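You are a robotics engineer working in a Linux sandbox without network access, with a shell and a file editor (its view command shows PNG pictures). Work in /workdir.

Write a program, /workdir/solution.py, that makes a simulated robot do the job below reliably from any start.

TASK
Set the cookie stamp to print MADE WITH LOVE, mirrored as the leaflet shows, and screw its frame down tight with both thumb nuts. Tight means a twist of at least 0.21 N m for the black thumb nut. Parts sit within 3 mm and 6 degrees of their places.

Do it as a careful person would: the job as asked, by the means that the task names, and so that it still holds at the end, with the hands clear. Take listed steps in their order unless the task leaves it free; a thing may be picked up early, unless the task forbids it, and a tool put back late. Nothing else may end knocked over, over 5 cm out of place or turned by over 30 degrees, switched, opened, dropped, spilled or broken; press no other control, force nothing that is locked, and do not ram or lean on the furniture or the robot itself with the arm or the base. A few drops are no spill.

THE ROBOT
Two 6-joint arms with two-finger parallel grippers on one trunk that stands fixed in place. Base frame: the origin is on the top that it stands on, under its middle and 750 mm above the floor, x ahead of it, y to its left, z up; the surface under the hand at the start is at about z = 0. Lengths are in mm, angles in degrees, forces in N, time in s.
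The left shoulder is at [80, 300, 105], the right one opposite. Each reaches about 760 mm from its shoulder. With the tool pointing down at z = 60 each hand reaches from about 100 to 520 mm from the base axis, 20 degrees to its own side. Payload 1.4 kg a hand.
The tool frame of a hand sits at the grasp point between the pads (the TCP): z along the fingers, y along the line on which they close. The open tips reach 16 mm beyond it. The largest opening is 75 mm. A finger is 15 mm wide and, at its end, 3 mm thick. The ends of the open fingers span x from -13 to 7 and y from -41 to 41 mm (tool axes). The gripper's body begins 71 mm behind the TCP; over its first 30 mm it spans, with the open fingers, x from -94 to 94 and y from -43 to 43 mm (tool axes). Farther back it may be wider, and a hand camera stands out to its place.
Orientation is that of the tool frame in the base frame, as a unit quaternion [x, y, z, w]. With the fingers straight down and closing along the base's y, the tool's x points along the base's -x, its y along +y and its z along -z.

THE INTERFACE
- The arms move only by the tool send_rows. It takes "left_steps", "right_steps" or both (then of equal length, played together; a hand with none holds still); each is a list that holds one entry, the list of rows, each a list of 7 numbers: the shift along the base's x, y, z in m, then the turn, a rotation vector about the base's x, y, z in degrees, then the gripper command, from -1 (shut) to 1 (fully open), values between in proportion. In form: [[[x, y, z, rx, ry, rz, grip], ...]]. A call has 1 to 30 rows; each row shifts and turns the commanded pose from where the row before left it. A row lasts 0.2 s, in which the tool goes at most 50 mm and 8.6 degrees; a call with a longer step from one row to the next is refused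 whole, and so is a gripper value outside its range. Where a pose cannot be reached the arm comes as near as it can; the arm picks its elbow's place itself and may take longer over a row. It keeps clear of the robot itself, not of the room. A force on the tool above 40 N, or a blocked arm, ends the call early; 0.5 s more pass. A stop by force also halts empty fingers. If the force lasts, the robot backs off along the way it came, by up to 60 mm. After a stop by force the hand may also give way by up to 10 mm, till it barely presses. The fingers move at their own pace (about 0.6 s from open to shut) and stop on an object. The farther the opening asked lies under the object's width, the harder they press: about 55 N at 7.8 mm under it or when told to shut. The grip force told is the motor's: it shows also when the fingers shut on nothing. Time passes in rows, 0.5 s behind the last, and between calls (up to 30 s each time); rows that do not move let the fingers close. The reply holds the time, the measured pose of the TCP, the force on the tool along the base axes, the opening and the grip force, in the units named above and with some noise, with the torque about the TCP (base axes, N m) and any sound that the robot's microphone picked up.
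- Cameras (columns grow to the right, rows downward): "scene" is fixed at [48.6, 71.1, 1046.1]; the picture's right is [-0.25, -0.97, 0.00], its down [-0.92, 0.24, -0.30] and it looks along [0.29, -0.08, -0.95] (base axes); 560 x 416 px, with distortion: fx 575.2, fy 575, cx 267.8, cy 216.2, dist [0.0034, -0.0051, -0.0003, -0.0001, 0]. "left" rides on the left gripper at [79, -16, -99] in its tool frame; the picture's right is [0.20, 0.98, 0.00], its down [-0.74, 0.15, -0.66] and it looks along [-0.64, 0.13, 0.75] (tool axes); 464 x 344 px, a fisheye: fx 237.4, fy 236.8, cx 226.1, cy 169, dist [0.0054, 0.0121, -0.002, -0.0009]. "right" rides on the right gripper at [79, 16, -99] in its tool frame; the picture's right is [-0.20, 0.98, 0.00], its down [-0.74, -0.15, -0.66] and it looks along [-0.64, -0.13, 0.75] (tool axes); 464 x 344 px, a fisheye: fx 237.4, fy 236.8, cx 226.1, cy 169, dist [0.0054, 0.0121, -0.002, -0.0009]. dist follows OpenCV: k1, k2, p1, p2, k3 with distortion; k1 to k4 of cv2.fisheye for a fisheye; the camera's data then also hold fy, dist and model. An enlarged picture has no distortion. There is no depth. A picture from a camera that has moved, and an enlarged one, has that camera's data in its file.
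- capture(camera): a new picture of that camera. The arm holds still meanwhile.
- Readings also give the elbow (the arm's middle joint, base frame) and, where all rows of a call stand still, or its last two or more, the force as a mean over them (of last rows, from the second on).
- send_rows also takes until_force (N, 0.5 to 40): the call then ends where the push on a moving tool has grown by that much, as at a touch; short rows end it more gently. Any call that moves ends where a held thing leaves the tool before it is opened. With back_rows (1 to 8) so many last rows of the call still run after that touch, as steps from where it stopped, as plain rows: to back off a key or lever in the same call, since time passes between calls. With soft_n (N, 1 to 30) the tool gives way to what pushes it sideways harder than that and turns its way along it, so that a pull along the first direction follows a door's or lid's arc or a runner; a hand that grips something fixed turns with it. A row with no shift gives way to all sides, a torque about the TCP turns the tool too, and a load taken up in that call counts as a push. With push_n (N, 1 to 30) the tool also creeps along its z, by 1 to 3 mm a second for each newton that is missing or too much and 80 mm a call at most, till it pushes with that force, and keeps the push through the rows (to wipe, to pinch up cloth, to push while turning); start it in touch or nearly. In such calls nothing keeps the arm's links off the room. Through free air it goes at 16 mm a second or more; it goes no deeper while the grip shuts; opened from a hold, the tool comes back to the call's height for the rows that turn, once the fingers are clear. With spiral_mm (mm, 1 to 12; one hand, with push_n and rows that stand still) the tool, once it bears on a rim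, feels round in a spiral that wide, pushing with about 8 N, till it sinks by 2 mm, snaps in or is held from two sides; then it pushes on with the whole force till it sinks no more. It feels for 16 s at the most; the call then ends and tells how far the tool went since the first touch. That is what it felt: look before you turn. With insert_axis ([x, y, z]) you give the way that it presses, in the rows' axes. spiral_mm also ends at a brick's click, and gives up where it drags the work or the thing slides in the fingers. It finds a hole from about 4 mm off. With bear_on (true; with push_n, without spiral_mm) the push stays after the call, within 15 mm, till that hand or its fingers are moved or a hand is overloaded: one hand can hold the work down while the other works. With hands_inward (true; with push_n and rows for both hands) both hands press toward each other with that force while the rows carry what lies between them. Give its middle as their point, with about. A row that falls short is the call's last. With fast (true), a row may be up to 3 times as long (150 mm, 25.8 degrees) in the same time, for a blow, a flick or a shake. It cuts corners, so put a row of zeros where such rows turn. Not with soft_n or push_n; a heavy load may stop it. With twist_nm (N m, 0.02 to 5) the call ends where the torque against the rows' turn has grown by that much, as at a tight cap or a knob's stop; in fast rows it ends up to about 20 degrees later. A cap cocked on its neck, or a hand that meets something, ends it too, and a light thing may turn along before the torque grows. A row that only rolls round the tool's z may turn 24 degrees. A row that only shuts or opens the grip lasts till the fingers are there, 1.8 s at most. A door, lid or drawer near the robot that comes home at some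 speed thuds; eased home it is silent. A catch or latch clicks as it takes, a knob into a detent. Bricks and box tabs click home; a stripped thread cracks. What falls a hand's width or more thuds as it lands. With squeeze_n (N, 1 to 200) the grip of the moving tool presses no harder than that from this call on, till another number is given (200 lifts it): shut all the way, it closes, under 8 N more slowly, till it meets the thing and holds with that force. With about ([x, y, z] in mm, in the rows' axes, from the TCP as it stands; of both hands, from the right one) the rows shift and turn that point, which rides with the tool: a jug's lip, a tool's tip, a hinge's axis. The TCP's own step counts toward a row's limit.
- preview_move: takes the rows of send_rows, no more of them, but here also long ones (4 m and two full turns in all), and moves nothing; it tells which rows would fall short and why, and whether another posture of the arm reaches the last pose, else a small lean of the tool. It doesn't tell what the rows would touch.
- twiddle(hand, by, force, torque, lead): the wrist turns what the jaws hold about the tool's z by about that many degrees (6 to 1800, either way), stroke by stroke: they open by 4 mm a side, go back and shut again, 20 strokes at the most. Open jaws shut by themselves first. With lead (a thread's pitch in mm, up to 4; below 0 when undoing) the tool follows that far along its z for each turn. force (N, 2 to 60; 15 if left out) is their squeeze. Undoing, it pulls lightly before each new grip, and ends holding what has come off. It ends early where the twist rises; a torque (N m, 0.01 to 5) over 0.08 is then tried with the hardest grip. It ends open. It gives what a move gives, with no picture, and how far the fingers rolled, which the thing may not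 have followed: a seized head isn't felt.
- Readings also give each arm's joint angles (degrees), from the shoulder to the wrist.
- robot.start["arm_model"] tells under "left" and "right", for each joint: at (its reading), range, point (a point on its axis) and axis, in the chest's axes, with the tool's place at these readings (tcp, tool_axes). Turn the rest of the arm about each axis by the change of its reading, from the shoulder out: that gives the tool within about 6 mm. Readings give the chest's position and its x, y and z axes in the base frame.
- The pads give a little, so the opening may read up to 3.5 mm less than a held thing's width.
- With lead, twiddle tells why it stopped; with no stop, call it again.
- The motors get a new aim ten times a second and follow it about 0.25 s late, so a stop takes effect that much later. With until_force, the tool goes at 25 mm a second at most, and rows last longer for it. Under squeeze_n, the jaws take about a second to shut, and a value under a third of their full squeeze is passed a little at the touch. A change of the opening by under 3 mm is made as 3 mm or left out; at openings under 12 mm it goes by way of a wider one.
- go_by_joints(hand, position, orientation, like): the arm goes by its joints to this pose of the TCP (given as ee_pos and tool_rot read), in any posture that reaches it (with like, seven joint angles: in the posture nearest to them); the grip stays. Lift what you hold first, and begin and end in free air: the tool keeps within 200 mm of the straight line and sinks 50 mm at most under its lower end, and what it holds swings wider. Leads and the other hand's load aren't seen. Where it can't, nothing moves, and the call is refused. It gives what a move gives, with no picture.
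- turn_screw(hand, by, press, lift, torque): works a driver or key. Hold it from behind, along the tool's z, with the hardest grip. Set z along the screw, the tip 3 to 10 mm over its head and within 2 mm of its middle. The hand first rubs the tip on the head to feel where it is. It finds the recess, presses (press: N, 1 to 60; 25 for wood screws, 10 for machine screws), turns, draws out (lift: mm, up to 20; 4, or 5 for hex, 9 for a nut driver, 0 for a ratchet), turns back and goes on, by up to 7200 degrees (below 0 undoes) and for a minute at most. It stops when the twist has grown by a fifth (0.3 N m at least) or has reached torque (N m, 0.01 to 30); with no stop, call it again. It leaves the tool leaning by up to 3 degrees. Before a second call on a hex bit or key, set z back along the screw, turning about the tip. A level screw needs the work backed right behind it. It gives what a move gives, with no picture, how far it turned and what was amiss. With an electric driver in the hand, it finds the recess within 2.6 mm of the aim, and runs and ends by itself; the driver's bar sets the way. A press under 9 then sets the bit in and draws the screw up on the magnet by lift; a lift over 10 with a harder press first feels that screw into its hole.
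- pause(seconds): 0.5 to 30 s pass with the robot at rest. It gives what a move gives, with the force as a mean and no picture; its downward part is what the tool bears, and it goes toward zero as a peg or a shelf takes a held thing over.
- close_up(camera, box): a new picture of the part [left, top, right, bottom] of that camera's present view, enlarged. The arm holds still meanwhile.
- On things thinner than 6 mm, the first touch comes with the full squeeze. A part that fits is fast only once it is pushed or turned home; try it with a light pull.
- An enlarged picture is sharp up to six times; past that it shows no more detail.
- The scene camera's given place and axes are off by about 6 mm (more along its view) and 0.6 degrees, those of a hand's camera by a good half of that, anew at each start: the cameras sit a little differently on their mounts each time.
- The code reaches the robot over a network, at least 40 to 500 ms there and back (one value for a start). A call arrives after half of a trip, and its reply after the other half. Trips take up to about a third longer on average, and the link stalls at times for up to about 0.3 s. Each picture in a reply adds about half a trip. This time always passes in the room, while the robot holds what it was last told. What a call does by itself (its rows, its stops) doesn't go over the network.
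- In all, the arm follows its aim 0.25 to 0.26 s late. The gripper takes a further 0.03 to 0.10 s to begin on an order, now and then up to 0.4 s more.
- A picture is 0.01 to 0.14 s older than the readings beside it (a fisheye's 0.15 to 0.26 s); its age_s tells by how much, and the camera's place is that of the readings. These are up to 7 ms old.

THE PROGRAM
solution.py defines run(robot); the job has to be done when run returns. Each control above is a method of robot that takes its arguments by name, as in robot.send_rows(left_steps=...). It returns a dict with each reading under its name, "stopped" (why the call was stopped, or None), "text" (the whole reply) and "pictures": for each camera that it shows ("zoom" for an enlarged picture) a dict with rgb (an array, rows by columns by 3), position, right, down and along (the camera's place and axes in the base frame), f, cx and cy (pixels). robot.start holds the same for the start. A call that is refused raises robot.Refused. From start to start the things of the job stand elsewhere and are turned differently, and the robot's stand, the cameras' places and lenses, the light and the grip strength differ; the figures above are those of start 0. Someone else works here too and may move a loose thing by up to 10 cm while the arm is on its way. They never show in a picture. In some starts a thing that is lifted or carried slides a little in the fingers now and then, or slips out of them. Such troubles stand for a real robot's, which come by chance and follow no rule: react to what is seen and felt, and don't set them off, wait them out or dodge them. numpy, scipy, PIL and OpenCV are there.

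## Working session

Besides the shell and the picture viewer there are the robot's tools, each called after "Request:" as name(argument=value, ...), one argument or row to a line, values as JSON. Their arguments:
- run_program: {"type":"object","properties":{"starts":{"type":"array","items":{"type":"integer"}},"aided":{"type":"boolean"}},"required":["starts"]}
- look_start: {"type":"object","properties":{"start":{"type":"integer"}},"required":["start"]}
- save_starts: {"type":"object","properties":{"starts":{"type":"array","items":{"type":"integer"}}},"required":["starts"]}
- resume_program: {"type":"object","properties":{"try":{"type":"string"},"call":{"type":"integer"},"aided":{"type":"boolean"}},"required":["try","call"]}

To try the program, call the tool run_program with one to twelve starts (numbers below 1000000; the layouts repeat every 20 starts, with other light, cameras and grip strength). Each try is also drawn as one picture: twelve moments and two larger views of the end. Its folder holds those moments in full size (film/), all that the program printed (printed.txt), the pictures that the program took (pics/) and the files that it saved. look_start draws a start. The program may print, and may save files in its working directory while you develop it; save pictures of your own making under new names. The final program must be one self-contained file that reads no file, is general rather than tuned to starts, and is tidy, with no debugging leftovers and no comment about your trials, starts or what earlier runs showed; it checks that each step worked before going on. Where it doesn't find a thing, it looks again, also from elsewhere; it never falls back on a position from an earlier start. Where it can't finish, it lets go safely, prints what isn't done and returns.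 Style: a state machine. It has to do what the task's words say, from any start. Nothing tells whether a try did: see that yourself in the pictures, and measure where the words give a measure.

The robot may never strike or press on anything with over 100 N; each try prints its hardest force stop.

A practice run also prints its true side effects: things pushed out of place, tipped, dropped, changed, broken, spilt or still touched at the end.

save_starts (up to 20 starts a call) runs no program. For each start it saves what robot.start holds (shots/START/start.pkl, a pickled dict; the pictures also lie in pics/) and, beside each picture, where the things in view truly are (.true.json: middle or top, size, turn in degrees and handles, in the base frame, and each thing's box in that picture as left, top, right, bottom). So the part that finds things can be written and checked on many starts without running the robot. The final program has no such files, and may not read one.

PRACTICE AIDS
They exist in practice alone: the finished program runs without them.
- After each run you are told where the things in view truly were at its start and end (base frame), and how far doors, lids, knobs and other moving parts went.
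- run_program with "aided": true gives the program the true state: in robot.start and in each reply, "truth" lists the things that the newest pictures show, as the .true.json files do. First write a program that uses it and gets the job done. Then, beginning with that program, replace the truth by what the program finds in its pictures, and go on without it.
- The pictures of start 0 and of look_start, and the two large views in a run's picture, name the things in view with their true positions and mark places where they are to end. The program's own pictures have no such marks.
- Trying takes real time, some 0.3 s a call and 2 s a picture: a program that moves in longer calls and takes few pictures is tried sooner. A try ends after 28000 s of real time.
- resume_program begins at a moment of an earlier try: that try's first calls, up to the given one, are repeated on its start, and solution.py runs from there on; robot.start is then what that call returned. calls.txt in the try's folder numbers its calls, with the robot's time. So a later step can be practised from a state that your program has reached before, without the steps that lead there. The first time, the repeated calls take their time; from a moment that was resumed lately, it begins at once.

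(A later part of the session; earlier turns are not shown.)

Request:
run_program(
  starts=[20,21,22,23,25,27,29,37,33,34,46,58],
  aided=false,
)

```text
start 20: the program crashed; ended at 7 s after 3 calls; force stops 0; side effects: none; picture: runs/019_start20/film.png
truly, at the start (base frame, mm): cookie stamp block middle [303.0, -115.0, 22.0], turned -80.0 degrees; letter m tile middle [292.0, 234.0, 16.0], turned 45.0 degrees; letter a tile middle [402.0, 35.0, 12.0], turned -114.0 degrees; letter d tile middle [380.0, 302.0, 16.0], turned 39.0 degrees; letter e tile middle [243.0, 278.0, 12.0], turned -104.0 degrees; letter m tile middle [356.0, 181.0, 16.0], turned 70.0 degrees; letter i tile middle [471.0, 60.0, 8.0], turned -96.0 degrees; letter t tile middle [280.0, 291.0, 16.0], turned -119.0 degrees; letter h tile middle [243.0, 154.0, 12.0], turned 169.0 degrees; letter l tile middle [410.0, 165.0, 16.0], turned -123.0 degrees; letter o tile middle [271.0, 190.0, 16.0], turned 89.0 degrees; letter v tile middle [339.0, 137.0, 16.0], turned 129.0 degrees; letter e tile middle [447.0, 263.0, 12.0], turned -88.0 degrees; fluted stamp frame middle [382.0, -365.0, 21.0], turned -90.0 degrees; black thumb nut middle [273.0, -378.0, 18.0], turned 142.0 degrees; black thumb nut middle [265.0, -436.0, 18.0], turned -105.0 degrees
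truly, at the end (base frame, mm): cookie stamp block middle [303.0, -115.0, 22.0], turned -80.0 degrees; letter m tile middle [292.0, 234.0, 16.0], turned 45.0 degrees; letter a tile middle [402.0, 35.0, 12.0], turned -114.0 degrees; letter d tile middle [380.0, 302.0, 16.0], turned 39.0 degrees; letter e tile middle [243.0, 278.0, 12.0], turned -104.0 degrees; letter m tile middle [356.0, 181.0, 16.0], turned 70.0 degrees; letter i tile middle [471.0, 60.0, 8.0], turned -96.0 degrees; letter t tile middle [280.0, 291.0, 16.0], turned -119.0 degrees; letter h tile middle [243.0, 154.0, 12.0], turned 169.0 degrees; letter l tile middle [410.0, 165.0, 16.0], turned -123.0 degrees; letter o tile middle [271.0, 190.0, 16.0], turned 89.0 degrees; letter v tile middle [339.0, 137.0, 16.0], turned 129.0 degrees; letter e tile middle [447.0, 263.0, 12.0], turned -88.0 degrees; fluted stamp frame middle [382.0, -365.0, 21.0], turned -90.0 degrees; black thumb nut middle [273.0, -378.0, 18.0], turned 142.0 degrees; black thumb nut middle [265.0, -436.0, 18.0], turned -105.0 degrees
Traceback (most recent call last):
  File "solution.py", line 2315, in run
    try: MAIN[0](Tap(robot))
         ~~~~~~~^^^^^^^^^^^^
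  File "solution.py", line 2224, in run
    Job(robot).run()
    ~~~~~~~~~~~~~~^^
  File "solution.py", line 2016, in run
    state = state()
  File "solution.py", line 2056, in calibrate
    calibrate(self.place)
    ~~~~~~~~~^^^^^^^^^^^^
  File "solution.py", line 2239, in w
    r=f(*a,**k);after(r,*a,**k);return r
  File "solution.py", line 1579, in calibrate
    block = find_block(place, shift(330, -60, Block.HEIGHT) @ spin(-90))
  File "solution.py", line 1571, in find_block
    found = sight_block(view.masked(place.carried.hulls if place.carried else []), like, Block(load))
  File "solution.py", line 1563, in sight_block
    fit = best_fit([view], shape, guesses, [20, 20, 20, 5, 5, 5], (8, 5, 3, 1.5, 0.8, 0.5), 0.88)
  File "solution.py", line 2239, in w
    r=f(*a,**k);after(r,*a,**k);return r
                ~~~~~^^^^^^^^^^
  File "solution.py", line 2251, in _best
    NF[0]+=1;pickle.dump(([dump(v) for v in views],getattr(shape,'name','fingers'),getattr(shape,'foot_label',1),f.pose,a,k),open(f'fits/{NF[0]}.pkl','wb'))
             ~~~~~~~~~~~^^^^^^^^^^^^^^^^^^^^^^^^^^^^^^^^^^^^^^^^^^^^^^^^^^^^^^^^^^^^^^^^^^^^^^^^^^^^^^^^^^^^^^^^^^^^^^^^^^^^^^^^^^^^^^^^^^^^^^^^^^^^^^^^^^^^
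TypeError: cannot pickle 'generator' object

start 21: the program crashed; ended at 6 s after 3 calls; force stops 0; side effects: none; picture: runs/019_start21/film.png
truly, at the start (base frame, mm): cookie stamp block middle [271.0, -105.0, 22.0], turned 53.0 degrees; letter m tile middle [448.0, 258.0, 12.0], turned -1.0 degrees; letter a tile middle [353.0, 252.0, 16.0], turned 94.0 degrees; letter d tile middle [445.0, 160.0, 12.0], turned 101.0 degrees; letter e tile middle [388.0, 127.0, 16.0], turned -179.0 degrees; letter m tile middle [246.0, 182.0, 12.0], turned 16.0 degrees; letter i tile middle [247.0, 325.0, 12.0], turned -124.0 degrees; letter t tile middle [328.0, 203.0, 16.0], turned 98.0 degrees; letter h tile middle [379.0, 182.0, 16.0], turned 34.0 degrees; letter l tile middle [277.0, 87.0, 16.0], turned 56.0 degrees; letter o tile middle [308.0, 335.0, 12.0], turned 1.0 degrees; letter v tile middle [342.0, 162.0, 16.0], turned 93.0 degrees; letter e tile middle [279.0, 147.0, 16.0], turned -70.0 degrees; fluted stamp frame middle [382.0, -383.0, 21.0], turned -96.0 degrees; black thumb nut middle [280.0, -307.0, 18.0], turned 65.0 degrees; black thumb nut middle [267.0, -485.0, 18.0], turned -56.0 degrees
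truly, at the end (base frame, mm): cookie stamp block middle [271.0, -105.0, 22.0], turned 53.0 degrees; letter m tile middle [448.0, 258.0, 12.0], turned -1.0 degrees; letter a tile middle [353.0, 252.0, 16.0], turned 94.0 degrees; letter d tile middle [445.0, 160.0, 12.0], turned 101.0 degrees; letter e tile middle [388.0, 127.0, 16.0], turned -179.0 degrees; letter m tile middle [246.0, 182.0, 12.0], turned 16.0 degrees; letter i tile middle [247.0, 325.0, 12.0], turned -124.0 degrees; letter t tile middle [328.0, 203.0, 16.0], turned 98.0 degrees; letter h tile middle [379.0, 182.0, 16.0], turned 34.0 degrees; letter l tile middle [277.0, 87.0, 16.0], turned 56.0 degrees; letter o tile middle [308.0, 335.0, 12.0], turned 1.0 degrees; letter v tile middle [342.0, 162.0, 16.0], turned 93.0 degrees; letter e tile middle [279.0, 147.0, 16.0], turned -70.0 degrees; fluted stamp frame middle [382.0, -383.0, 21.0], turned -96.0 degrees; black thumb nut middle [280.0, -307.0, 18.0], turned 65.0 degrees; black thumb nut middle [267.0, -485.0, 18.0], turned -56.0 degrees
Traceback (most recent call last):
  File "solution.py", line 2315, in run
    try: MAIN[0](Tap(robot))
         ~~~~~~~^^^^^^^^^^^^
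  File "solution.py", line 2224, in run
    Job(robot).run()
    ~~~~~~~~~~~~~~^^
  File "solution.py", line 2016, in run
    state = state()
  File "solution.py", line 2056, in calibrate
    calibrate(self.place)
    ~~~~~~~~~^^^^^^^^^^^^
  File "solution.py", line 2239, in w
    r=f(*a,**k);after(r,*a,**k);return r
  File "solution.py", line 1579, in calibrate
    block = find_block(place, shift(330, -60, Block.HEIGHT) @ spin(-90))
  File "solution.py", line 1571, in find_block
    found = sight_block(view.masked(place.carried.hulls if place.carried else []), like, Block(load))
  File "solution.py", line 1563, in sight_block
    fit = best_fit([view], shape, guesses, [20, 20, 20, 5, 5, 5], (8, 5, 3, 1.5, 0.8, 0.5), 0.88)
  File "solution.py", line 2239, in w
    r=f(*a,**k);after(r,*a,**k);return r
                ~~~~~^^^^^^^^^^
  File "solution.py", line 2251, in _best
    NF[0]+=1;pickle.dump(([dump(v) for v in views],getattr(shape,'name','fingers'),getattr(shape,'foot_label',1),f.pose,a,k),open(f'fits/{NF[0]}.pkl','wb'))
             ~~~~~~~~~~~^^^^^^^^^^^^^^^^^^^^^^^^^^^^^^^^^^^^^^^^^^^^^^^^^^^^^^^^^^^^^^^^^^^^^^^^^^^^^^^^^^^^^^^^^^^^^^^^^^^^^^^^^^^^^^^^^^^^^^^^^^^^^^^^^^^^
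TypeError: cannot pickle 'generator' object

start 22: the program crashed; ended at 6 s after 3 calls; force stops 0; side effects: none; picture: runs/019_start22/film.png
truly, at the start (base frame, mm): cookie stamp block middle [265.0, 29.0, 22.0], turned 6.0 degrees; letter m tile middle [243.0, 249.0, 12.0], turned -16.0 degrees; letter a tile middle [279.0, 297.0, 16.0], turned -24.0 degrees; letter d tile middle [297.0, 376.0, 16.0], turned 146.0 degrees; letter e tile middle [351.0, 132.0, 12.0], turned 143.0 degrees; letter m tile middle [371.0, 435.0, 12.0], turned 107.0 degrees; letter i tile middle [405.0, 134.0, 12.0], turned -63.0 degrees; letter t tile middle [448.0, 233.0, 12.0], turned 49.0 degrees; letter h tile middle [446.0, 175.0, 12.0], turned -70.0 degrees; letter l tile middle [351.0, 228.0, 16.0], turned -76.0 degrees; letter o tile middle [302.0, 236.0, 16.0], turned 26.0 degrees; letter v tile middle [283.0, 127.0, 12.0], turned -88.0 degrees; letter e tile middle [265.0, 435.0, 12.0], turned 131.0 degrees; fluted stamp frame middle [376.0, -269.0, 21.0], turned -94.0 degrees; black thumb nut middle [244.0, -275.0, 18.0], turned -118.0 degrees; black thumb nut middle [280.0, -175.0, 18.0], turned 34.0 degrees
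truly, at the end (base frame, mm): cookie stamp block middle [265.0, 29.0, 22.0], turned 6.0 degrees; letter m tile middle [243.0, 249.0, 12.0], turned -16.0 degrees; letter a tile middle [279.0, 297.0, 16.0], turned -24.0 degrees; letter d tile middle [297.0, 376.0, 16.0], turned 146.0 degrees; letter e tile middle [351.0, 132.0, 12.0], turned 143.0 degrees; letter m tile middle [371.0, 435.0, 12.0], turned 107.0 degrees; letter i tile middle [405.0, 134.0, 12.0], turned -63.0 degrees; letter t tile middle [448.0, 233.0, 12.0], turned 49.0 degrees; letter h tile middle [446.0, 175.0, 12.0], turned -70.0 degrees; letter l tile middle [351.0, 228.0, 16.0], turned -76.0 degrees; letter o tile middle [302.0, 236.0, 16.0], turned 26.0 degrees; letter v tile middle [283.0, 127.0, 12.0], turned -88.0 degrees; letter e tile middle [265.0, 435.0, 12.0], turned 131.0 degrees; fluted stamp frame middle [376.0, -269.0, 21.0], turned -94.0 degrees; black thumb nut middle [244.0, -275.0, 18.0], turned -118.0 degrees; black thumb nut middle [280.0, -175.0, 18.0], turned 34.0 degrees
Traceback (most recent call last):
  File "solution.py", line 2315, in run
    try: MAIN[0](Tap(robot))
         ~~~~~~~^^^^^^^^^^^^
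  File "solution.py", line 2224, in run
    Job(robot).run()
    ~~~~~~~~~~~~~~^^
  File "solution.py", line 2016, in run
    state = state()
  File "solution.py", line 2056, in calibrate
    calibrate(self.place)
    ~~~~~~~~~^^^^^^^^^^^^
  File "solution.py", line 2239, in w
    r=f(*a,**k);after(r,*a,**k);return r
  File "solution.py", line 1579, in calibrate
    block = find_block(place, shift(330, -60, Block.HEIGHT) @ spin(-90))
  File "solution.py", line 1571, in find_block
    found = sight_block(view.masked(place.carried.hulls if place.carried else []), like, Block(load))
  File "solution.py", line 1563, in sight_block
    fit = best_fit([view], shape, guesses, [20, 20, 20, 5, 5, 5], (8, 5, 3, 1.5, 0.8, 0.5), 0.88)
  File "solution.py", line 2239, in w
    r=f(*a,**k);after(r,*a,**k);return r
                ~~~~~^^^^^^^^^^
  File "solution.py", line 2251, in _best
    NF[0]+=1;pickle.dump(([dump(v) for v in views],getattr(shape,'name','fingers'),getattr(shape,'foot_label',1),f.pose,a,k),open(f'fits/{NF[0]}.pkl','wb'))
             ~~~~~~~~~~~^^^^^^^^^^^^^^^^^^^^^^^^^^^^^^^^^^^^^^^^^^^^^^^^^^^^^^^^^^^^^^^^^^^^^^^^^^^^^^^^^^^^^^^^^^^^^^^^^^^^^^^^^^^^^^^^^^^^^^^^^^^^^^^^^^^^
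TypeError: cannot pickle 'generator' object

start 23: the program crashed; ended at 6 s after 3 calls; force stops 0; side effects: none; picture: runs/019_start23/film.png
truly, at the start (base frame, mm): cookie stamp block middle [256.0, -96.0, 22.0], turned -177.0 degrees; letter m tile middle [445.0, 222.0, 16.0], turned 44.0 degrees; letter a tile middle [442.0, 186.0, 16.0], turned 11.0 degrees; letter d tile middle [330.0, 148.0, 16.0], turned 54.0 degrees; letter e tile middle [258.0, 166.0, 16.0], turned -133.0 degrees; letter m tile middle [420.0, 136.0, 16.0], turned -26.0 degrees; letter i tile middle [265.0, 326.0, 12.0], turned 140.0 degrees; letter t tile middle [318.0, 209.0, 16.0], turned -40.0 degrees; letter h tile middle [426.0, 271.0, 16.0], turned 84.0 degrees; letter l tile middle [249.0, 271.0, 16.0], turned 160.0 degrees; letter o tile middle [360.0, 197.0, 16.0], turned 165.0 degrees; letter v tile middle [242.0, 39.0, 12.0], turned 84.0 degrees; letter e tile middle [247.0, 181.0, 16.0], turned 49.0 degrees; fluted stamp frame middle [379.0, -353.0, 21.0], turned -87.0 degrees; black thumb nut middle [301.0, -424.0, 18.0], turned 92.0 degrees; black thumb nut middle [272.0, -264.0, 18.0], turned -179.0 degrees
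truly, at the end (base frame, mm): cookie stamp block middle [256.0, -96.0, 22.0], turned -177.0 degrees; letter m tile middle [445.0, 222.0, 16.0], turned 44.0 degrees; letter a tile middle [442.0, 186.0, 16.0], turned 11.0 degrees; letter d tile middle [330.0, 148.0, 16.0], turned 54.0 degrees; letter e tile middle [258.0, 166.0, 16.0], turned -133.0 degrees; letter m tile middle [420.0, 136.0, 16.0], turned -26.0 degrees; letter i tile middle [265.0, 326.0, 12.0], turned 140.0 degrees; letter t tile middle [318.0, 209.0, 16.0], turned -40.0 degrees; letter h tile middle [426.0, 271.0, 16.0], turned 84.0 degrees; letter l tile middle [249.0, 271.0, 16.0], turned 160.0 degrees; letter o tile middle [360.0, 197.0, 16.0], turned 165.0 degrees; letter v tile middle [242.0, 39.0, 12.0], turned 84.0 degrees; letter e tile middle [247.0, 181.0, 16.0], turned 49.0 degrees; fluted stamp frame middle [379.0, -353.0, 21.0], turned -87.0 degrees; black thumb nut middle [301.0, -424.0, 18.0], turned 92.0 degrees; black thumb nut middle [272.0, -264.0, 18.0], turned -179.0 degrees
Traceback (most recent call last):
  File "solution.py", line 2315, in run
    try: MAIN[0](Tap(robot))
         ~~~~~~~^^^^^^^^^^^^
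  File "solution.py", line 2224, in run
    Job(robot).run()
    ~~~~~~~~~~~~~~^^
  File "solution.py", line 2016, in run
    state = state()
  File "solution.py", line 2056, in calibrate
    calibrate(self.place)
    ~~~~~~~~~^^^^^^^^^^^^
  File "solution.py", line 2239, in w
    r=f(*a,**k);after(r,*a,**k);return r
  File "solution.py", line 1579, in calibrate
    block = find_block(place, shift(330, -60, Block.HEIGHT) @ spin(-90))
  File "solution.py", line 1571, in find_block
    found = sight_block(view.masked(place.carried.hulls if place.carried else []), like, Block(load))
  File "solution.py", line 1563, in sight_block
    fit = best_fit([view], shape, guesses, [20, 20, 20, 5, 5, 5], (8, 5, 3, 1.5, 0.8, 0.5), 0.88)
  File "solution.py", line 2239, in w
    r=f(*a,**k);after(r,*a,**k);return r
                ~~~~~^^^^^^^^^^
  File "solution.py", line 2251, in _best
    NF[0]+=1;pickle.dump(([dump(v) for v in views],getattr(shape,'name','fingers'),getattr(shape,'foot_label',1),f.pose,a,k),open(f'fits/{NF[0]}.pkl','wb'))
             ~~~~~~~~~~~^^^^^^^^^^^^^^^^^^^^^^^^^^^^^^^^^^^^^^^^^^^^^^^^^^^^^^^^^^^^^^^^^^^^^^^^^^^^^^^^^^^^^^^^^^^^^^^^^^^^^^^^^^^^^^^^^^^^^^^^^^^^^^^^^^^^
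TypeError: cannot pickle 'generator' object

start 25: the program crashed; ended at 6 s after 3 calls; force stops 0; side effects: none; picture: runs/019_start25/film.png
truly, at the start (base frame, mm): cookie stamp block middle [331.0, -14.0, 22.0], turned -49.0 degrees; letter m tile middle [340.0, 371.0, 16.0], turned -33.0 degrees; letter a tile middle [383.0, 288.0, 16.0], turned -49.0 degrees; letter d tile middle [275.0, 262.0, 9.0], turned -167.0 degrees; letter e tile middle [391.0, 177.0, 16.0], turned 177.0 degrees; letter m tile middle [345.0, 285.0, 16.0], turned -90.0 degrees; letter i tile middle [495.0, 233.0, 12.0], turned -106.0 degrees; letter t tile middle [338.0, 225.0, 16.0], turned -146.0 degrees; letter h tile middle [404.0, 138.0, 12.0], turned 11.0 degrees; letter l tile middle [453.0, 298.0, 16.0], turned -10.0 degrees; letter o tile middle [409.0, 243.0, 16.0], turned 26.0 degrees; letter v tile middle [345.0, 187.0, 16.0], turned -90.0 degrees; letter e tile middle [356.0, 330.0, 16.0], turned -144.0 degrees; fluted stamp frame middle [436.0, -329.0, 21.0], turned -180.0 degrees; black thumb nut middle [403.0, -215.0, 18.0], turned 162.0 degrees; black thumb nut middle [292.0, -281.0, 18.0], turned 169.0 degrees
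truly, at the end (base frame, mm): cookie stamp block middle [331.0, -14.0, 22.0], turned -49.0 degrees; letter m tile middle [340.0, 371.0, 16.0], turned -33.0 degrees; letter a tile middle [383.0, 288.0, 16.0], turned -49.0 degrees; letter d tile middle [275.0, 262.0, 9.0], turned -167.0 degrees; letter e tile middle [391.0, 177.0, 16.0], turned 177.0 degrees; letter m tile middle [345.0, 285.0, 16.0], turned -90.0 degrees; letter i tile middle [495.0, 233.0, 12.0], turned -106.0 degrees; letter t tile middle [338.0, 225.0, 16.0], turned -146.0 degrees; letter h tile middle [404.0, 138.0, 12.0], turned 11.0 degrees; letter l tile middle [453.0, 298.0, 16.0], turned -10.0 degrees; letter o tile middle [409.0, 243.0, 16.0], turned 26.0 degrees; letter v tile middle [345.0, 187.0, 16.0], turned -90.0 degrees; letter e tile middle [356.0, 330.0, 16.0], turned -144.0 degrees; fluted stamp frame middle [436.0, -329.0, 21.0], turned -180.0 degrees; black thumb nut middle [403.0, -215.0, 18.0], turned 162.0 degrees; black thumb nut middle [292.0, -281.0, 18.0], turned 169.0 degrees
Traceback (most recent call last):
  File "solution.py", line 2315, in run
    try: MAIN[0](Tap(robot))
         ~~~~~~~^^^^^^^^^^^^
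  File "solution.py", line 2224, in run
    Job(robot).run()
    ~~~~~~~~~~~~~~^^
  File "solution.py", line 2016, in run
    state = state()
  File "solution.py", line 2056, in calibrate
    calibrate(self.place)
    ~~~~~~~~~^^^^^^^^^^^^
  File "solution.py", line 2239, in w
    r=f(*a,**k);after(r,*a,**k);return r
  File "solution.py", line 1579, in calibrate
    block = find_block(place, shift(330, -60, Block.HEIGHT) @ spin(-90))
  File "solution.py", line 1571, in find_block
    found = sight_block(view.masked(place.carried.hulls if place.carried else []), like, Block(load))
  File "solution.py", line 1563, in sight_block
    fit = best_fit([view], shape, guesses, [20, 20, 20, 5, 5, 5], (8, 5, 3, 1.5, 0.8, 0.5), 0.88)
  File "solution.py", line 2239, in w
    r=f(*a,**k);after(r,*a,**k);return r
                ~~~~~^^^^^^^^^^
  File "solution.py", line 2251, in _best
    NF[0]+=1;pickle.dump(([dump(v) for v in views],getattr(shape,'name','fingers'),getattr(shape,'foot_label',1),f.pose,a,k),open(f'fits/{NF[0]}.pkl','wb'))
             ~~~~~~~~~~~^^^^^^^^^^^^^^^^^^^^^^^^^^^^^^^^^^^^^^^^^^^^^^^^^^^^^^^^^^^^^^^^^^^^^^^^^^^^^^^^^^^^^^^^^^^^^^^^^^^^^^^^^^^^^^^^^^^^^^^^^^^^^^^^^^^^
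TypeError: cannot pickle 'generator' object

start 27: the program crashed; ended at 7 s after 3 calls; force stops 0; side effects: none; picture: runs/019_start27/film.png
truly, at the start (base frame, mm): cookie stamp block middle [306.0, -100.0, 22.0], turned -149.0 degrees; letter m tile middle [497.0, 142.0, 12.0], turned -58.0 degrees; letter a tile middle [416.0, 134.0, 16.0], turned 154.0 degrees; letter d tile middle [337.0, 27.0, 12.0], turned 130.0 degrees; letter e tile middle [292.0, 291.0, 12.0], turned -119.0 degrees; letter m tile middle [408.0, 334.0, 12.0], turned -158.0 degrees; letter i tile middle [361.0, 152.0, 16.0], turned 167.0 degrees; letter t tile middle [431.0, 267.0, 16.0], turned -103.0 degrees; letter h tile middle [431.0, 176.0, 16.0], turned 139.0 degrees; letter l tile middle [393.0, 67.0, 16.0], turned 27.0 degrees; letter o tile middle [382.0, 205.0, 16.0], turned 27.0 degrees; letter v tile middle [504.0, 79.0, 12.0], turned 161.0 degrees; letter e tile middle [322.0, 115.0, 16.0], turned -2.0 degrees; fluted stamp frame middle [414.0, -357.0, 21.0], turned -94.0 degrees; black thumb nut middle [304.0, -259.0, 18.0], turned -166.0 degrees; black thumb nut middle [294.0, -366.0, 18.0], turned -118.0 degrees
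truly, at the end (base frame, mm): cookie stamp block middle [306.0, -100.0, 22.0], turned -149.0 degrees; letter m tile middle [497.0, 142.0, 12.0], turned -58.0 degrees; letter a tile middle [416.0, 134.0, 16.0], turned 154.0 degrees; letter d tile middle [337.0, 27.0, 12.0], turned 130.0 degrees; letter e tile middle [292.0, 291.0, 12.0], turned -119.0 degrees; letter m tile middle [408.0, 334.0, 12.0], turned -158.0 degrees; letter i tile middle [361.0, 152.0, 16.0], turned 167.0 degrees; letter t tile middle [431.0, 267.0, 16.0], turned -103.0 degrees; letter h tile middle [431.0, 176.0, 16.0], turned 139.0 degrees; letter l tile middle [393.0, 67.0, 16.0], turned 27.0 degrees; letter o tile middle [382.0, 205.0, 16.0], turned 27.0 degrees; letter v tile middle [504.0, 79.0, 12.0], turned 161.0 degrees; letter e tile middle [322.0, 115.0, 16.0], turned -2.0 degrees; fluted stamp frame middle [414.0, -357.0, 21.0], turned -94.0 degrees; black thumb nut middle [304.0, -259.0, 18.0], turned -166.0 degrees; black thumb nut middle [294.0, -366.0, 18.0], turned -118.0 degrees
Traceback (most recent call last):
  File "solution.py", line 2315, in run
    try: MAIN[0](Tap(robot))
         ~~~~~~~^^^^^^^^^^^^
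  File "solution.py", line 2224, in run
    Job(robot).run()
    ~~~~~~~~~~~~~~^^
  File "solution.py", line 2016, in run
    state = state()
  File "solution.py", line 2056, in calibrate
    calibrate(self.place)
    ~~~~~~~~~^^^^^^^^^^^^
  File "solution.py", line 2239, in w
    r=f(*a,**k);after(r,*a,**k);return r
  File "solution.py", line 1579, in calibrate
    block = find_block(place, shift(330, -60, Block.HEIGHT) @ spin(-90))
  File "solution.py", line 1571, in find_block
    found = sight_block(view.masked(place.carried.hulls if place.carried else []), like, Block(load))
  File "solution.py", line 1563, in sight_block
    fit = best_fit([view], shape, guesses, [20, 20, 20, 5, 5, 5], (8, 5, 3, 1.5, 0.8, 0.5), 0.88)
  File "solution.py", line 2239, in w
    r=f(*a,**k);after(r,*a,**k);return r
                ~~~~~^^^^^^^^^^
  File "solution.py", line 2251, in _best
    NF[0]+=1;pickle.dump(([dump(v) for v in views],getattr(shape,'name','fingers'),getattr(shape,'foot_label',1),f.pose,a,k),open(f'fits/{NF[0]}.pkl','wb'))
             ~~~~~~~~~~~^^^^^^^^^^^^^^^^^^^^^^^^^^^^^^^^^^^^^^^^^^^^^^^^^^^^^^^^^^^^^^^^^^^^^^^^^^^^^^^^^^^^^^^^^^^^^^^^^^^^^^^^^^^^^^^^^^^^^^^^^^^^^^^^^^^^
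TypeError: cannot pickle 'generator' object

start 29: the program crashed; ended at 6 s after 3 calls; force stops 0; side effects: none; picture: runs/019_start29/film.png
truly, at the start (base frame, mm): cookie stamp block middle [291.0, -64.0, 22.0], turned -155.0 degrees; letter m tile middle [447.0, 363.0, 12.0], turned 119.0 degrees; letter a tile middle [287.0, 247.0, 16.0], turned 85.0 degrees; letter d tile middle [296.0, 316.0, 16.0], turned -100.0 degrees; letter e tile middle [259.0, 383.0, 12.0], turned -58.0 degrees; letter m tile middle [243.0, 178.0, 12.0], turned -1.0 degrees; letter i tile middle [242.0, 144.0, 12.0], turned -82.0 degrees; letter t tile middle [382.0, 192.0, 16.0], turned -113.0 degrees; letter h tile middle [353.0, 297.0, 16.0], turned -31.0 degrees; letter l tile middle [448.0, 181.0, 12.0], turned -1.0 degrees; letter o tile middle [402.0, 232.0, 16.0], turned -113.0 degrees; letter v tile middle [369.0, 85.0, 12.0], turned -96.0 degrees; letter e tile middle [249.0, 94.0, 12.0], turned -139.0 degrees; fluted stamp frame middle [389.0, -313.0, 21.0], turned -88.0 degrees; black thumb nut middle [271.0, -194.0, 12.0], turned 2.0 degrees; black thumb nut middle [270.0, -397.0, 18.0], turned 33.0 degrees
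truly, at the end (base frame, mm): cookie stamp block middle [291.0, -64.0, 22.0], turned -155.0 degrees; letter m tile middle [447.0, 363.0, 12.0], turned 119.0 degrees; letter a tile middle [287.0, 247.0, 16.0], turned 85.0 degrees; letter d tile middle [296.0, 316.0, 16.0], turned -100.0 degrees; letter e tile middle [259.0, 383.0, 12.0], turned -58.0 degrees; letter m tile middle [243.0, 178.0, 12.0], turned -1.0 degrees; letter i tile middle [242.0, 144.0, 12.0], turned -82.0 degrees; letter t tile middle [382.0, 192.0, 16.0], turned -113.0 degrees; letter h tile middle [353.0, 297.0, 16.0], turned -31.0 degrees; letter l tile middle [448.0, 181.0, 12.0], turned -1.0 degrees; letter o tile middle [402.0, 232.0, 16.0], turned -113.0 degrees; letter v tile middle [369.0, 85.0, 12.0], turned -96.0 degrees; letter e tile middle [249.0, 94.0, 12.0], turned -139.0 degrees; fluted stamp frame middle [389.0, -313.0, 21.0], turned -88.0 degrees; black thumb nut middle [271.0, -194.0, 12.0], turned 2.0 degrees; black thumb nut middle [270.0, -397.0, 18.0], turned 33.0 degrees
Traceback (most recent call last):
  File "solution.py", line 2315, in run
    try: MAIN[0](Tap(robot))
         ~~~~~~~^^^^^^^^^^^^
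  File "solution.py", line 2224, in run
    Job(robot).run()
    ~~~~~~~~~~~~~~^^
  File "solution.py", line 2016, in run
    state = state()
  File "solution.py", line 2056, in calibrate
    calibrate(self.place)
    ~~~~~~~~~^^^^^^^^^^^^
  File "solution.py", line 2239, in w
    r=f(*a,**k);after(r,*a,**k);return r
  File "solution.py", line 1579, in calibrate
    block = find_block(place, shift(330, -60, Block.HEIGHT) @ spin(-90))
  File "solution.py", line 1571, in find_block
    found = sight_block(view.masked(place.carried.hulls if place.carried else []), like, Block(load))
  File "solution.py", line 1563, in sight_block
    fit = best_fit([view], shape, guesses, [20, 20, 20, 5, 5, 5], (8, 5, 3, 1.5, 0.8, 0.5), 0.88)
  File "solution.py", line 2239, in w
    r=f(*a,**k);after(r,*a,**k);return r
                ~~~~~^^^^^^^^^^
  File "solution.py", line 2251, in _best
    NF[0]+=1;pickle.dump(([dump(v) for v in views],getattr(shape,'name','fingers'),getattr(shape,'foot_label',1),f.pose,a,k),open(f'fits/{NF[0]}.pkl','wb'))
             ~~~~~~~~~~~^^^^^^^^^^^^^^^^^^^^^^^^^^^^^^^^^^^^^^^^^^^^^^^^^^^^^^^^^^^^^^^^^^^^^^^^^^^^^^^^^^^^^^^^^^^^^^^^^^^^^^^^^^^^^^^^^^^^^^^^^^^^^^^^^^^^
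TypeError: cannot pickle 'generator' object

start 37: the program crashed; ended at 6 s after 3 calls; force stops 0; side effects: none; picture: runs/019_start37/film.png
truly, at the start (base frame, mm): cookie stamp block middle [321.0, 36.0, 22.0], turned -3.0 degrees; letter m tile middle [445.0, 285.0, 16.0], turned -90.0 degrees; letter a tile middle [378.0, 304.0, 16.0], turned -4.0 degrees; letter d tile middle [498.0, 385.0, 12.0], turned -88.0 degrees; letter e tile middle [404.0, 195.0, 16.0], turned -138.0 degrees; letter m tile middle [295.0, 334.0, 12.0], turned -87.0 degrees; letter i tile middle [329.0, 139.0, 12.0], turned -85.0 degrees; letter t tile middle [293.0, 283.0, 12.0], turned -129.0 degrees; letter h tile middle [473.0, 431.0, 12.0], turned 100.0 degrees; letter l tile middle [343.0, 407.0, 16.0], turned -94.0 degrees; letter o tile middle [292.0, 241.0, 12.0], turned 11.0 degrees; letter v tile middle [367.0, 186.0, 16.0], turned -157.0 degrees; letter e tile middle [330.0, 202.0, 16.0], turned 10.0 degrees; fluted stamp frame middle [438.0, -258.0, 21.0], turned -93.0 degrees; black thumb nut middle [309.0, -195.0, 18.0], turned -128.0 degrees; black thumb nut middle [320.0, -359.0, 18.0], turned -110.0 degrees
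truly, at the end (base frame, mm): cookie stamp block middle [321.0, 36.0, 22.0], turned -3.0 degrees; letter m tile middle [445.0, 285.0, 16.0], turned -90.0 degrees; letter a tile middle [378.0, 304.0, 16.0], turned -4.0 degrees; letter d tile middle [498.0, 385.0, 12.0], turned -88.0 degrees; letter e tile middle [404.0, 195.0, 16.0], turned -138.0 degrees; letter m tile middle [295.0, 334.0, 12.0], turned -87.0 degrees; letter i tile middle [329.0, 139.0, 12.0], turned -85.0 degrees; letter t tile middle [293.0, 283.0, 12.0], turned -129.0 degrees; letter h tile middle [473.0, 431.0, 12.0], turned 100.0 degrees; letter l tile middle [343.0, 407.0, 16.0], turned -94.0 degrees; letter o tile middle [292.0, 241.0, 12.0], turned 11.0 degrees; letter v tile middle [367.0, 186.0, 16.0], turned -157.0 degrees; letter e tile middle [330.0, 202.0, 16.0], turned 10.0 degrees; fluted stamp frame middle [438.0, -258.0, 21.0], turned -93.0 degrees; black thumb nut middle [309.0, -195.0, 18.0], turned -128.0 degrees; black thumb nut middle [320.0, -359.0, 18.0], turned -110.0 degrees
Traceback (most recent call last):
  File "solution.py", line 2315, in run
    try: MAIN[0](Tap(robot))
         ~~~~~~~^^^^^^^^^^^^
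  File "solution.py", line 2224, in run
    Job(robot).run()
    ~~~~~~~~~~~~~~^^
  File "solution.py", line 2016, in run
    state = state()
  File "solution.py", line 2056, in calibrate
    calibrate(self.place)
    ~~~~~~~~~^^^^^^^^^^^^
  File "solution.py", line 2239, in w
    r=f(*a,**k);after(r,*a,**k);return r
  File "solution.py", line 1579, in calibrate
    block = find_block(place, shift(330, -60, Block.HEIGHT) @ spin(-90))
  File "solution.py", line 1571, in find_block
    found = sight_block(view.masked(place.carried.hulls if place.carried else []), like, Block(load))
  File "solution.py", line 1563, in sight_block
    fit = best_fit([view], shape, guesses, [20, 20, 20, 5, 5, 5], (8, 5, 3, 1.5, 0.8, 0.5), 0.88)
  File "solution.py", line 2239, in w
    r=f(*a,**k);after(r,*a,**k);return r
                ~~~~~^^^^^^^^^^
  File "solution.py", line 2251, in _best
    NF[0]+=1;pickle.dump(([dump(v) for v in views],getattr(shape,'name','fingers'),getattr(shape,'foot_label',1),f.pose,a,k),open(f'fits/{NF[0]}.pkl','wb'))
             ~~~~~~~~~~~^^^^^^^^^^^^^^^^^^^^^^^^^^^^^^^^^^^^^^^^^^^^^^^^^^^^^^^^^^^^^^^^^^^^^^^^^^^^^^^^^^^^^^^^^^^^^^^^^^^^^^^^^^^^^^^^^^^^^^^^^^^^^^^^^^^^
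TypeError: cannot pickle 'generator' object

start 33: the program crashed; ended at 6 s after 3 calls; force stops 0; side effects: none; picture: runs/019_start33/film.png
truly, at the start (base frame, mm): cookie stamp block middle [282.0, -136.0, 22.0], turned 17.0 degrees; letter m tile middle [272.0, 21.0, 16.0], turned 171.0 degrees; letter a tile middle [293.0, 216.0, 16.0], turned 79.0 degrees; letter d tile middle [444.0, 248.0, 12.0], turned 98.0 degrees; letter e tile middle [297.0, 147.0, 16.0], turned 66.0 degrees; letter m tile middle [403.0, 100.0, 16.0], turned -138.0 degrees; letter i tile middle [244.0, 186.0, 12.0], turned 72.0 degrees; letter t tile middle [359.0, 80.0, 16.0], turned -15.0 degrees; letter h tile middle [445.0, 18.0, 12.0], turned 4.0 degrees; letter l tile middle [250.0, 284.0, 12.0], turned -6.0 degrees; letter o tile middle [406.0, 246.0, 16.0], turned 141.0 degrees; letter v tile middle [445.0, 175.0, 12.0], turned -39.0 degrees; letter e tile middle [295.0, 86.0, 16.0], turned -90.0 degrees; fluted stamp frame middle [384.0, -403.0, 21.0], turned -89.0 degrees; black thumb nut middle [277.0, -394.0, 18.0], turned -178.0 degrees; black thumb nut middle [271.0, -308.0, 18.0], turned 150.0 degrees
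truly, at the end (base frame, mm): cookie stamp block middle [282.0, -136.0, 22.0], turned 17.0 degrees; letter m tile middle [272.0, 21.0, 16.0], turned 171.0 degrees; letter a tile middle [293.0, 216.0, 16.0], turned 79.0 degrees; letter d tile middle [444.0, 248.0, 12.0], turned 98.0 degrees; letter e tile middle [297.0, 147.0, 16.0], turned 66.0 degrees; letter m tile middle [403.0, 100.0, 16.0], turned -138.0 degrees; letter i tile middle [244.0, 186.0, 12.0], turned 72.0 degrees; letter t tile middle [359.0, 80.0, 16.0], turned -15.0 degrees; letter h tile middle [445.0, 18.0, 12.0], turned 4.0 degrees; letter l tile middle [250.0, 284.0, 12.0], turned -6.0 degrees; letter o tile middle [406.0, 246.0, 16.0], turned 141.0 degrees; letter v tile middle [445.0, 175.0, 12.0], turned -39.0 degrees; letter e tile middle [295.0, 86.0, 16.0], turned -90.0 degrees; fluted stamp frame middle [384.0, -403.0, 21.0], turned -89.0 degrees; black thumb nut middle [277.0, -394.0, 18.0], turned -178.0 degrees; black thumb nut middle [271.0, -308.0, 18.0], turned 150.0 degrees
Traceback (most recent call last):
  File "solution.py", line 2315, in run
    try: MAIN[0](Tap(robot))
         ~~~~~~~^^^^^^^^^^^^
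  File "solution.py", line 2224, in run
    Job(robot).run()
    ~~~~~~~~~~~~~~^^
  File "solution.py", line 2016, in run
    state = state()
  File "solution.py", line 2056, in calibrate
    calibrate(self.place)
    ~~~~~~~~~^^^^^^^^^^^^
  File "solution.py", line 2239, in w
    r=f(*a,**k);after(r,*a,**k);return r
  File "solution.py", line 1579, in calibrate
    block = find_block(place, shift(330, -60, Block.HEIGHT) @ spin(-90))
  File "solution.py", line 1571, in find_block
    found = sight_block(view.masked(place.carried.hulls if place.carried else []), like, Block(load))
  File "solution.py", line 1563, in sight_block
    fit = best_fit([view], shape, guesses, [20, 20, 20, 5, 5, 5], (8, 5, 3, 1.5, 0.8, 0.5), 0.88)
  File "solution.py", line 2239, in w
    r=f(*a,**k);after(r,*a,**k);return r
                ~~~~~^^^^^^^^^^
  File "solution.py", line 2251, in _best
    NF[0]+=1;pickle.dump(([dump(v) for v in views],getattr(shape,'name','fingers'),getattr(shape,'foot_label',1),f.pose,a,k),open(f'fits/{NF[0]}.pkl','wb'))
             ~~~~~~~~~~~^^^^^^^^^^^^^^^^^^^^^^^^^^^^^^^^^^^^^^^^^^^^^^^^^^^^^^^^^^^^^^^^^^^^^^^^^^^^^^^^^^^^^^^^^^^^^^^^^^^^^^^^^^^^^^^^^^^^^^^^^^^^^^^^^^^^
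TypeError: cannot pickle 'generator' object

start 34: the program crashed; ended at 6 s after 3 calls; force stops 0; side effects: none; picture: runs/019_start34/film.png
truly, at the start (base frame, mm): cookie stamp block middle [255.0, -109.0, 22.0], turned -15.0 degrees; letter m tile middle [248.0, 252.0, 12.0], turned -1.0 degrees; letter a tile middle [295.0, 234.0, 16.0], turned -90.0 degrees; letter d tile middle [394.0, 184.0, 16.0], turned -118.0 degrees; letter e tile middle [258.0, 334.0, 12.0], turned -5.0 degrees; letter m tile middle [274.0, 291.0, 16.0], turned 73.0 degrees; letter i tile middle [474.0, 296.0, 8.0], turned 101.0 degrees; letter t tile middle [403.0, 140.0, 16.0], turned -53.0 degrees; letter h tile middle [242.0, 201.0, 12.0], turned -65.0 degrees; letter l tile middle [358.0, 34.0, 12.0], turned 151.0 degrees; letter o tile middle [346.0, 103.0, 16.0], turned 102.0 degrees; letter v tile middle [313.0, 36.0, 12.0], turned -146.0 degrees; letter e tile middle [282.0, 100.0, 16.0], turned -85.0 degrees; fluted stamp frame middle [359.0, -365.0, 21.0], turned -81.0 degrees; black thumb nut middle [258.0, -319.0, 18.0], turned -72.0 degrees; black thumb nut middle [232.0, -384.0, 18.0], turned 8.0 degrees
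truly, at the end (base frame, mm): cookie stamp block middle [255.0, -109.0, 22.0], turned -15.0 degrees; letter m tile middle [248.0, 252.0, 12.0], turned -1.0 degrees; letter a tile middle [295.0, 234.0, 16.0], turned -90.0 degrees; letter d tile middle [394.0, 184.0, 16.0], turned -118.0 degrees; letter e tile middle [258.0, 334.0, 12.0], turned -5.0 degrees; letter m tile middle [274.0, 291.0, 16.0], turned 73.0 degrees; letter i tile middle [474.0, 296.0, 8.0], turned 101.0 degrees; letter t tile middle [403.0, 140.0, 16.0], turned -53.0 degrees; letter h tile middle [242.0, 201.0, 12.0], turned -65.0 degrees; letter l tile middle [358.0, 34.0, 12.0], turned 151.0 degrees; letter o tile middle [346.0, 103.0, 16.0], turned 102.0 degrees; letter v tile middle [313.0, 36.0, 12.0], turned -146.0 degrees; letter e tile middle [282.0, 100.0, 16.0], turned -85.0 degrees; fluted stamp frame middle [359.0, -365.0, 21.0], turned -81.0 degrees; black thumb nut middle [258.0, -319.0, 18.0], turned -72.0 degrees; black thumb nut middle [232.0, -384.0, 18.0], turned 8.0 degrees
Traceback (most recent call last):
  File "solution.py", line 2315, in run
    try: MAIN[0](Tap(robot))
         ~~~~~~~^^^^^^^^^^^^
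  File "solution.py", line 2224, in run
    Job(robot).run()
    ~~~~~~~~~~~~~~^^
  File "solution.py", line 2016, in run
    state = state()
  File "solution.py", line 2056, in calibrate
    calibrate(self.place)
    ~~~~~~~~~^^^^^^^^^^^^
  File "solution.py", line 2239, in w
    r=f(*a,**k);after(r,*a,**k);return r
  File "solution.py", line 1579, in calibrate
    block = find_block(place, shift(330, -60, Block.HEIGHT) @ spin(-90))
  File "solution.py", line 1571, in find_block
    found = sight_block(view.masked(place.carried.hulls if place.carried else []), like, Block(load))
  File "solution.py", line 1563, in sight_block
    fit = best_fit([view], shape, guesses, [20, 20, 20, 5, 5, 5], (8, 5, 3, 1.5, 0.8, 0.5), 0.88)
  File "solution.py", line 2239, in w
    r=f(*a,**k);after(r,*a,**k);return r
                ~~~~~^^^^^^^^^^
  File "solution.py", line 2251, in _best
    NF[0]+=1;pickle.dump(([dump(v) for v in views],getattr(shape,'name','fingers'),getattr(shape,'foot_label',1),f.pose,a,k),open(f'fits/{NF[0]}.pkl','wb'))
             ~~~~~~~~~~~^^^^^^^^^^^^^^^^^^^^^^^^^^^^^^^^^^^^^^^^^^^^^^^^^^^^^^^^^^^^^^^^^^^^^^^^^^^^^^^^^^^^^^^^^^^^^^^^^^^^^^^^^^^^^^^^^^^^^^^^^^^^^^^^^^^^
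TypeError: cannot pickle 'generator' object

start 46: the program crashed; ended at 8 s after 3 calls; force stops 0; side effects: none; picture: runs/019_start46/film.png
truly, at the start (base frame, mm): cookie stamp block middle [423.0, -56.0, 22.0], turned -99.0 degrees; letter m tile middle [338.0, 324.0, 16.0], turned -154.0 degrees; letter a tile middle [293.0, 297.0, 12.0], turned -135.0 degrees; letter d tile middle [523.0, 242.0, 8.0], turned 94.0 degrees; letter e tile middle [496.0, 349.0, 12.0], turned -131.0 degrees; letter m tile middle [455.0, 316.0, 16.0], turned -88.0 degrees; letter i tile middle [395.0, 235.0, 16.0], turned -90.0 degrees; letter t tile middle [432.0, 253.0, 16.0], turned 82.0 degrees; letter h tile middle [380.0, 196.0, 16.0], turned -78.0 degrees; letter l tile middle [490.0, 93.0, 12.0], turned -107.0 degrees; letter o tile middle [334.0, 153.0, 16.0], turned -142.0 degrees; letter v tile middle [334.0, 194.0, 16.0], turned -113.0 degrees; letter e tile middle [363.0, 384.0, 12.0], turned 88.0 degrees; fluted stamp frame middle [499.0, -344.0, 21.0], turned -3.0 degrees; black thumb nut middle [327.0, -231.0, 18.0], turned -10.0 degrees; black thumb nut middle [294.0, -319.0, 12.0], turned -51.0 degrees
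truly, at the end (base frame, mm): cookie stamp block middle [423.0, -56.0, 22.0], turned -99.0 degrees; letter m tile middle [338.0, 324.0, 16.0], turned -154.0 degrees; letter a tile middle [293.0, 297.0, 12.0], turned -135.0 degrees; letter d tile middle [523.0, 242.0, 8.0], turned 94.0 degrees; letter e tile middle [496.0, 349.0, 12.0], turned -131.0 degrees; letter m tile middle [455.0, 316.0, 16.0], turned -88.0 degrees; letter i tile middle [395.0, 235.0, 16.0], turned -90.0 degrees; letter t tile middle [432.0, 253.0, 16.0], turned 82.0 degrees; letter h tile middle [380.0, 196.0, 16.0], turned -78.0 degrees; letter l tile middle [490.0, 93.0, 12.0], turned -107.0 degrees; letter o tile middle [334.0, 153.0, 16.0], turned -142.0 degrees; letter v tile middle [334.0, 194.0, 16.0], turned -113.0 degrees; letter e tile middle [363.0, 384.0, 12.0], turned 88.0 degrees; fluted stamp frame middle [499.0, -344.0, 21.0], turned -3.0 degrees; black thumb nut middle [327.0, -231.0, 18.0], turned -10.0 degrees; black thumb nut middle [294.0, -319.0, 12.0], turned -51.0 degrees
Traceback (most recent call last):
  File "solution.py", line 2315, in run
    try: MAIN[0](Tap(robot))
         ~~~~~~~^^^^^^^^^^^^
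  File "solution.py", line 2224, in run
    Job(robot).run()
    ~~~~~~~~~~~~~~^^
  File "solution.py", line 2016, in run
    state = state()
  File "solution.py", line 2056, in calibrate
    calibrate(self.place)
    ~~~~~~~~~^^^^^^^^^^^^
  File "solution.py", line 2239, in w
    r=f(*a,**k);after(r,*a,**k);return r
  File "solution.py", line 1579, in calibrate
    block = find_block(place, shift(330, -60, Block.HEIGHT) @ spin(-90))
  File "solution.py", line 1571, in find_block
    found = sight_block(view.masked(place.carried.hulls if place.carried else []), like, Block(load))
  File "solution.py", line 1563, in sight_block
    fit = best_fit([view], shape, guesses, [20, 20, 20, 5, 5, 5], (8, 5, 3, 1.5, 0.8, 0.5), 0.88)
  File "solution.py", line 2239, in w
    r=f(*a,**k);after(r,*a,**k);return r
                ~~~~~^^^^^^^^^^
  File "solution.py", line 2251, in _best
    NF[0]+=1;pickle.dump(([dump(v) for v in views],getattr(shape,'name','fingers'),getattr(shape,'foot_label',1),f.pose,a,k),open(f'fits/{NF[0]}.pkl','wb'))
             ~~~~~~~~~~~^^^^^^^^^^^^^^^^^^^^^^^^^^^^^^^^^^^^^^^^^^^^^^^^^^^^^^^^^^^^^^^^^^^^^^^^^^^^^^^^^^^^^^^^^^^^^^^^^^^^^^^^^^^^^^^^^^^^^^^^^^^^^^^^^^^^
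TypeError: cannot pickle 'generator' object

start 58: the program crashed; ended at 6 s after 3 calls; force stops 0; side effects: none; picture: runs/019_start58/film.png
truly, at the start (base frame, mm): cookie stamp block middle [351.0, -44.0, 22.0], turned 13.0 degrees; letter m tile middle [415.0, 243.0, 16.0], turned 44.0 degrees; letter a tile middle [394.0, 300.0, 16.0], turned -159.0 degrees; letter d tile middle [436.0, 176.0, 16.0], turned -64.0 degrees; letter e tile middle [324.0, 337.0, 16.0], turned 139.0 degrees; letter m tile middle [493.0, 365.0, 12.0], turned 10.0 degrees; letter i tile middle [509.0, 225.0, 9.0], turned 3.0 degrees; letter t tile middle [394.0, 175.0, 16.0], turned -44.0 degrees; letter h tile middle [292.0, 109.0, 12.0], turned 129.0 degrees; letter l tile middle [389.0, 86.0, 12.0], turned 34.0 degrees; letter o tile middle [323.0, 167.0, 16.0], turned -145.0 degrees; letter v tile middle [294.0, 222.0, 12.0], turned 66.0 degrees; letter e tile middle [392.0, 383.0, 12.0], turned 160.0 degrees; fluted stamp frame middle [503.0, -357.0, 20.0], turned 168.0 degrees; black thumb nut middle [313.0, -273.0, 18.0], turned 40.0 degrees; black thumb nut middle [298.0, -214.0, 13.0], turned -81.0 degrees
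truly, at the end (base frame, mm): cookie stamp block middle [351.0, -44.0, 22.0], turned 13.0 degrees; letter m tile middle [415.0, 243.0, 16.0], turned 44.0 degrees; letter a tile middle [394.0, 300.0, 16.0], turned -159.0 degrees; letter d tile middle [436.0, 176.0, 16.0], turned -64.0 degrees; letter e tile middle [324.0, 337.0, 16.0], turned 139.0 degrees; letter m tile middle [493.0, 365.0, 12.0], turned 10.0 degrees; letter i tile middle [509.0, 225.0, 9.0], turned 3.0 degrees; letter t tile middle [394.0, 175.0, 16.0], turned -44.0 degrees; letter h tile middle [292.0, 109.0, 12.0], turned 129.0 degrees; letter l tile middle [389.0, 86.0, 12.0], turned 34.0 degrees; letter o tile middle [323.0, 167.0, 16.0], turned -145.0 degrees; letter v tile middle [294.0, 222.0, 12.0], turned 66.0 degrees; letter e tile middle [392.0, 383.0, 12.0], turned 160.0 degrees; fluted stamp frame middle [503.0, -357.0, 20.0], turned 168.0 degrees; black thumb nut middle [313.0, -273.0, 18.0], turned 40.0 degrees; black thumb nut middle [298.0, -214.0, 13.0], turned -81.0 degrees
Traceback (most recent call last):
  File "solution.py", line 2315, in run
    try: MAIN[0](Tap(robot))
         ~~~~~~~^^^^^^^^^^^^
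  File "solution.py", line 2224, in run
    Job(robot).run()
    ~~~~~~~~~~~~~~^^
  File "solution.py", line 2016, in run
    state = state()
  File "solution.py", line 2056, in calibrate
    calibrate(self.place)
    ~~~~~~~~~^^^^^^^^^^^^
  File "solution.py", line 2239, in w
    r=f(*a,**k);after(r,*a,**k);return r
  File "solution.py", line 1579, in calibrate
    block = find_block(place, shift(330, -60, Block.HEIGHT) @ spin(-90))
  File "solution.py", line 1571, in find_block
    found = sight_block(view.masked(place.carried.hulls if place.carried else []), like, Block(load))
  File "solution.py", line 1563, in sight_block
    fit = best_fit([view], shape, guesses, [20, 20, 20, 5, 5, 5], (8, 5, 3, 1.5, 0.8, 0.5), 0.88)
  File "solution.py", line 2239, in w
    r=f(*a,**k);after(r,*a,**k);return r
                ~~~~~^^^^^^^^^^
  File "solution.py", line 2251, in _best
    NF[0]+=1;pickle.dump(([dump(v) for v in views],getattr(shape,'name','fingers'),getattr(shape,'foot_label',1),f.pose,a,k),open(f'fits/{NF[0]}.pkl','wb'))
             ~~~~~~~~~~~^^^^^^^^^^^^^^^^^^^^^^^^^^^^^^^^^^^^^^^^^^^^^^^^^^^^^^^^^^^^^^^^^^^^^^^^^^^^^^^^^^^^^^^^^^^^^^^^^^^^^^^^^^^^^^^^^^^^^^^^^^^^^^^^^^^^
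TypeError: cannot pickle 'generator' object
```

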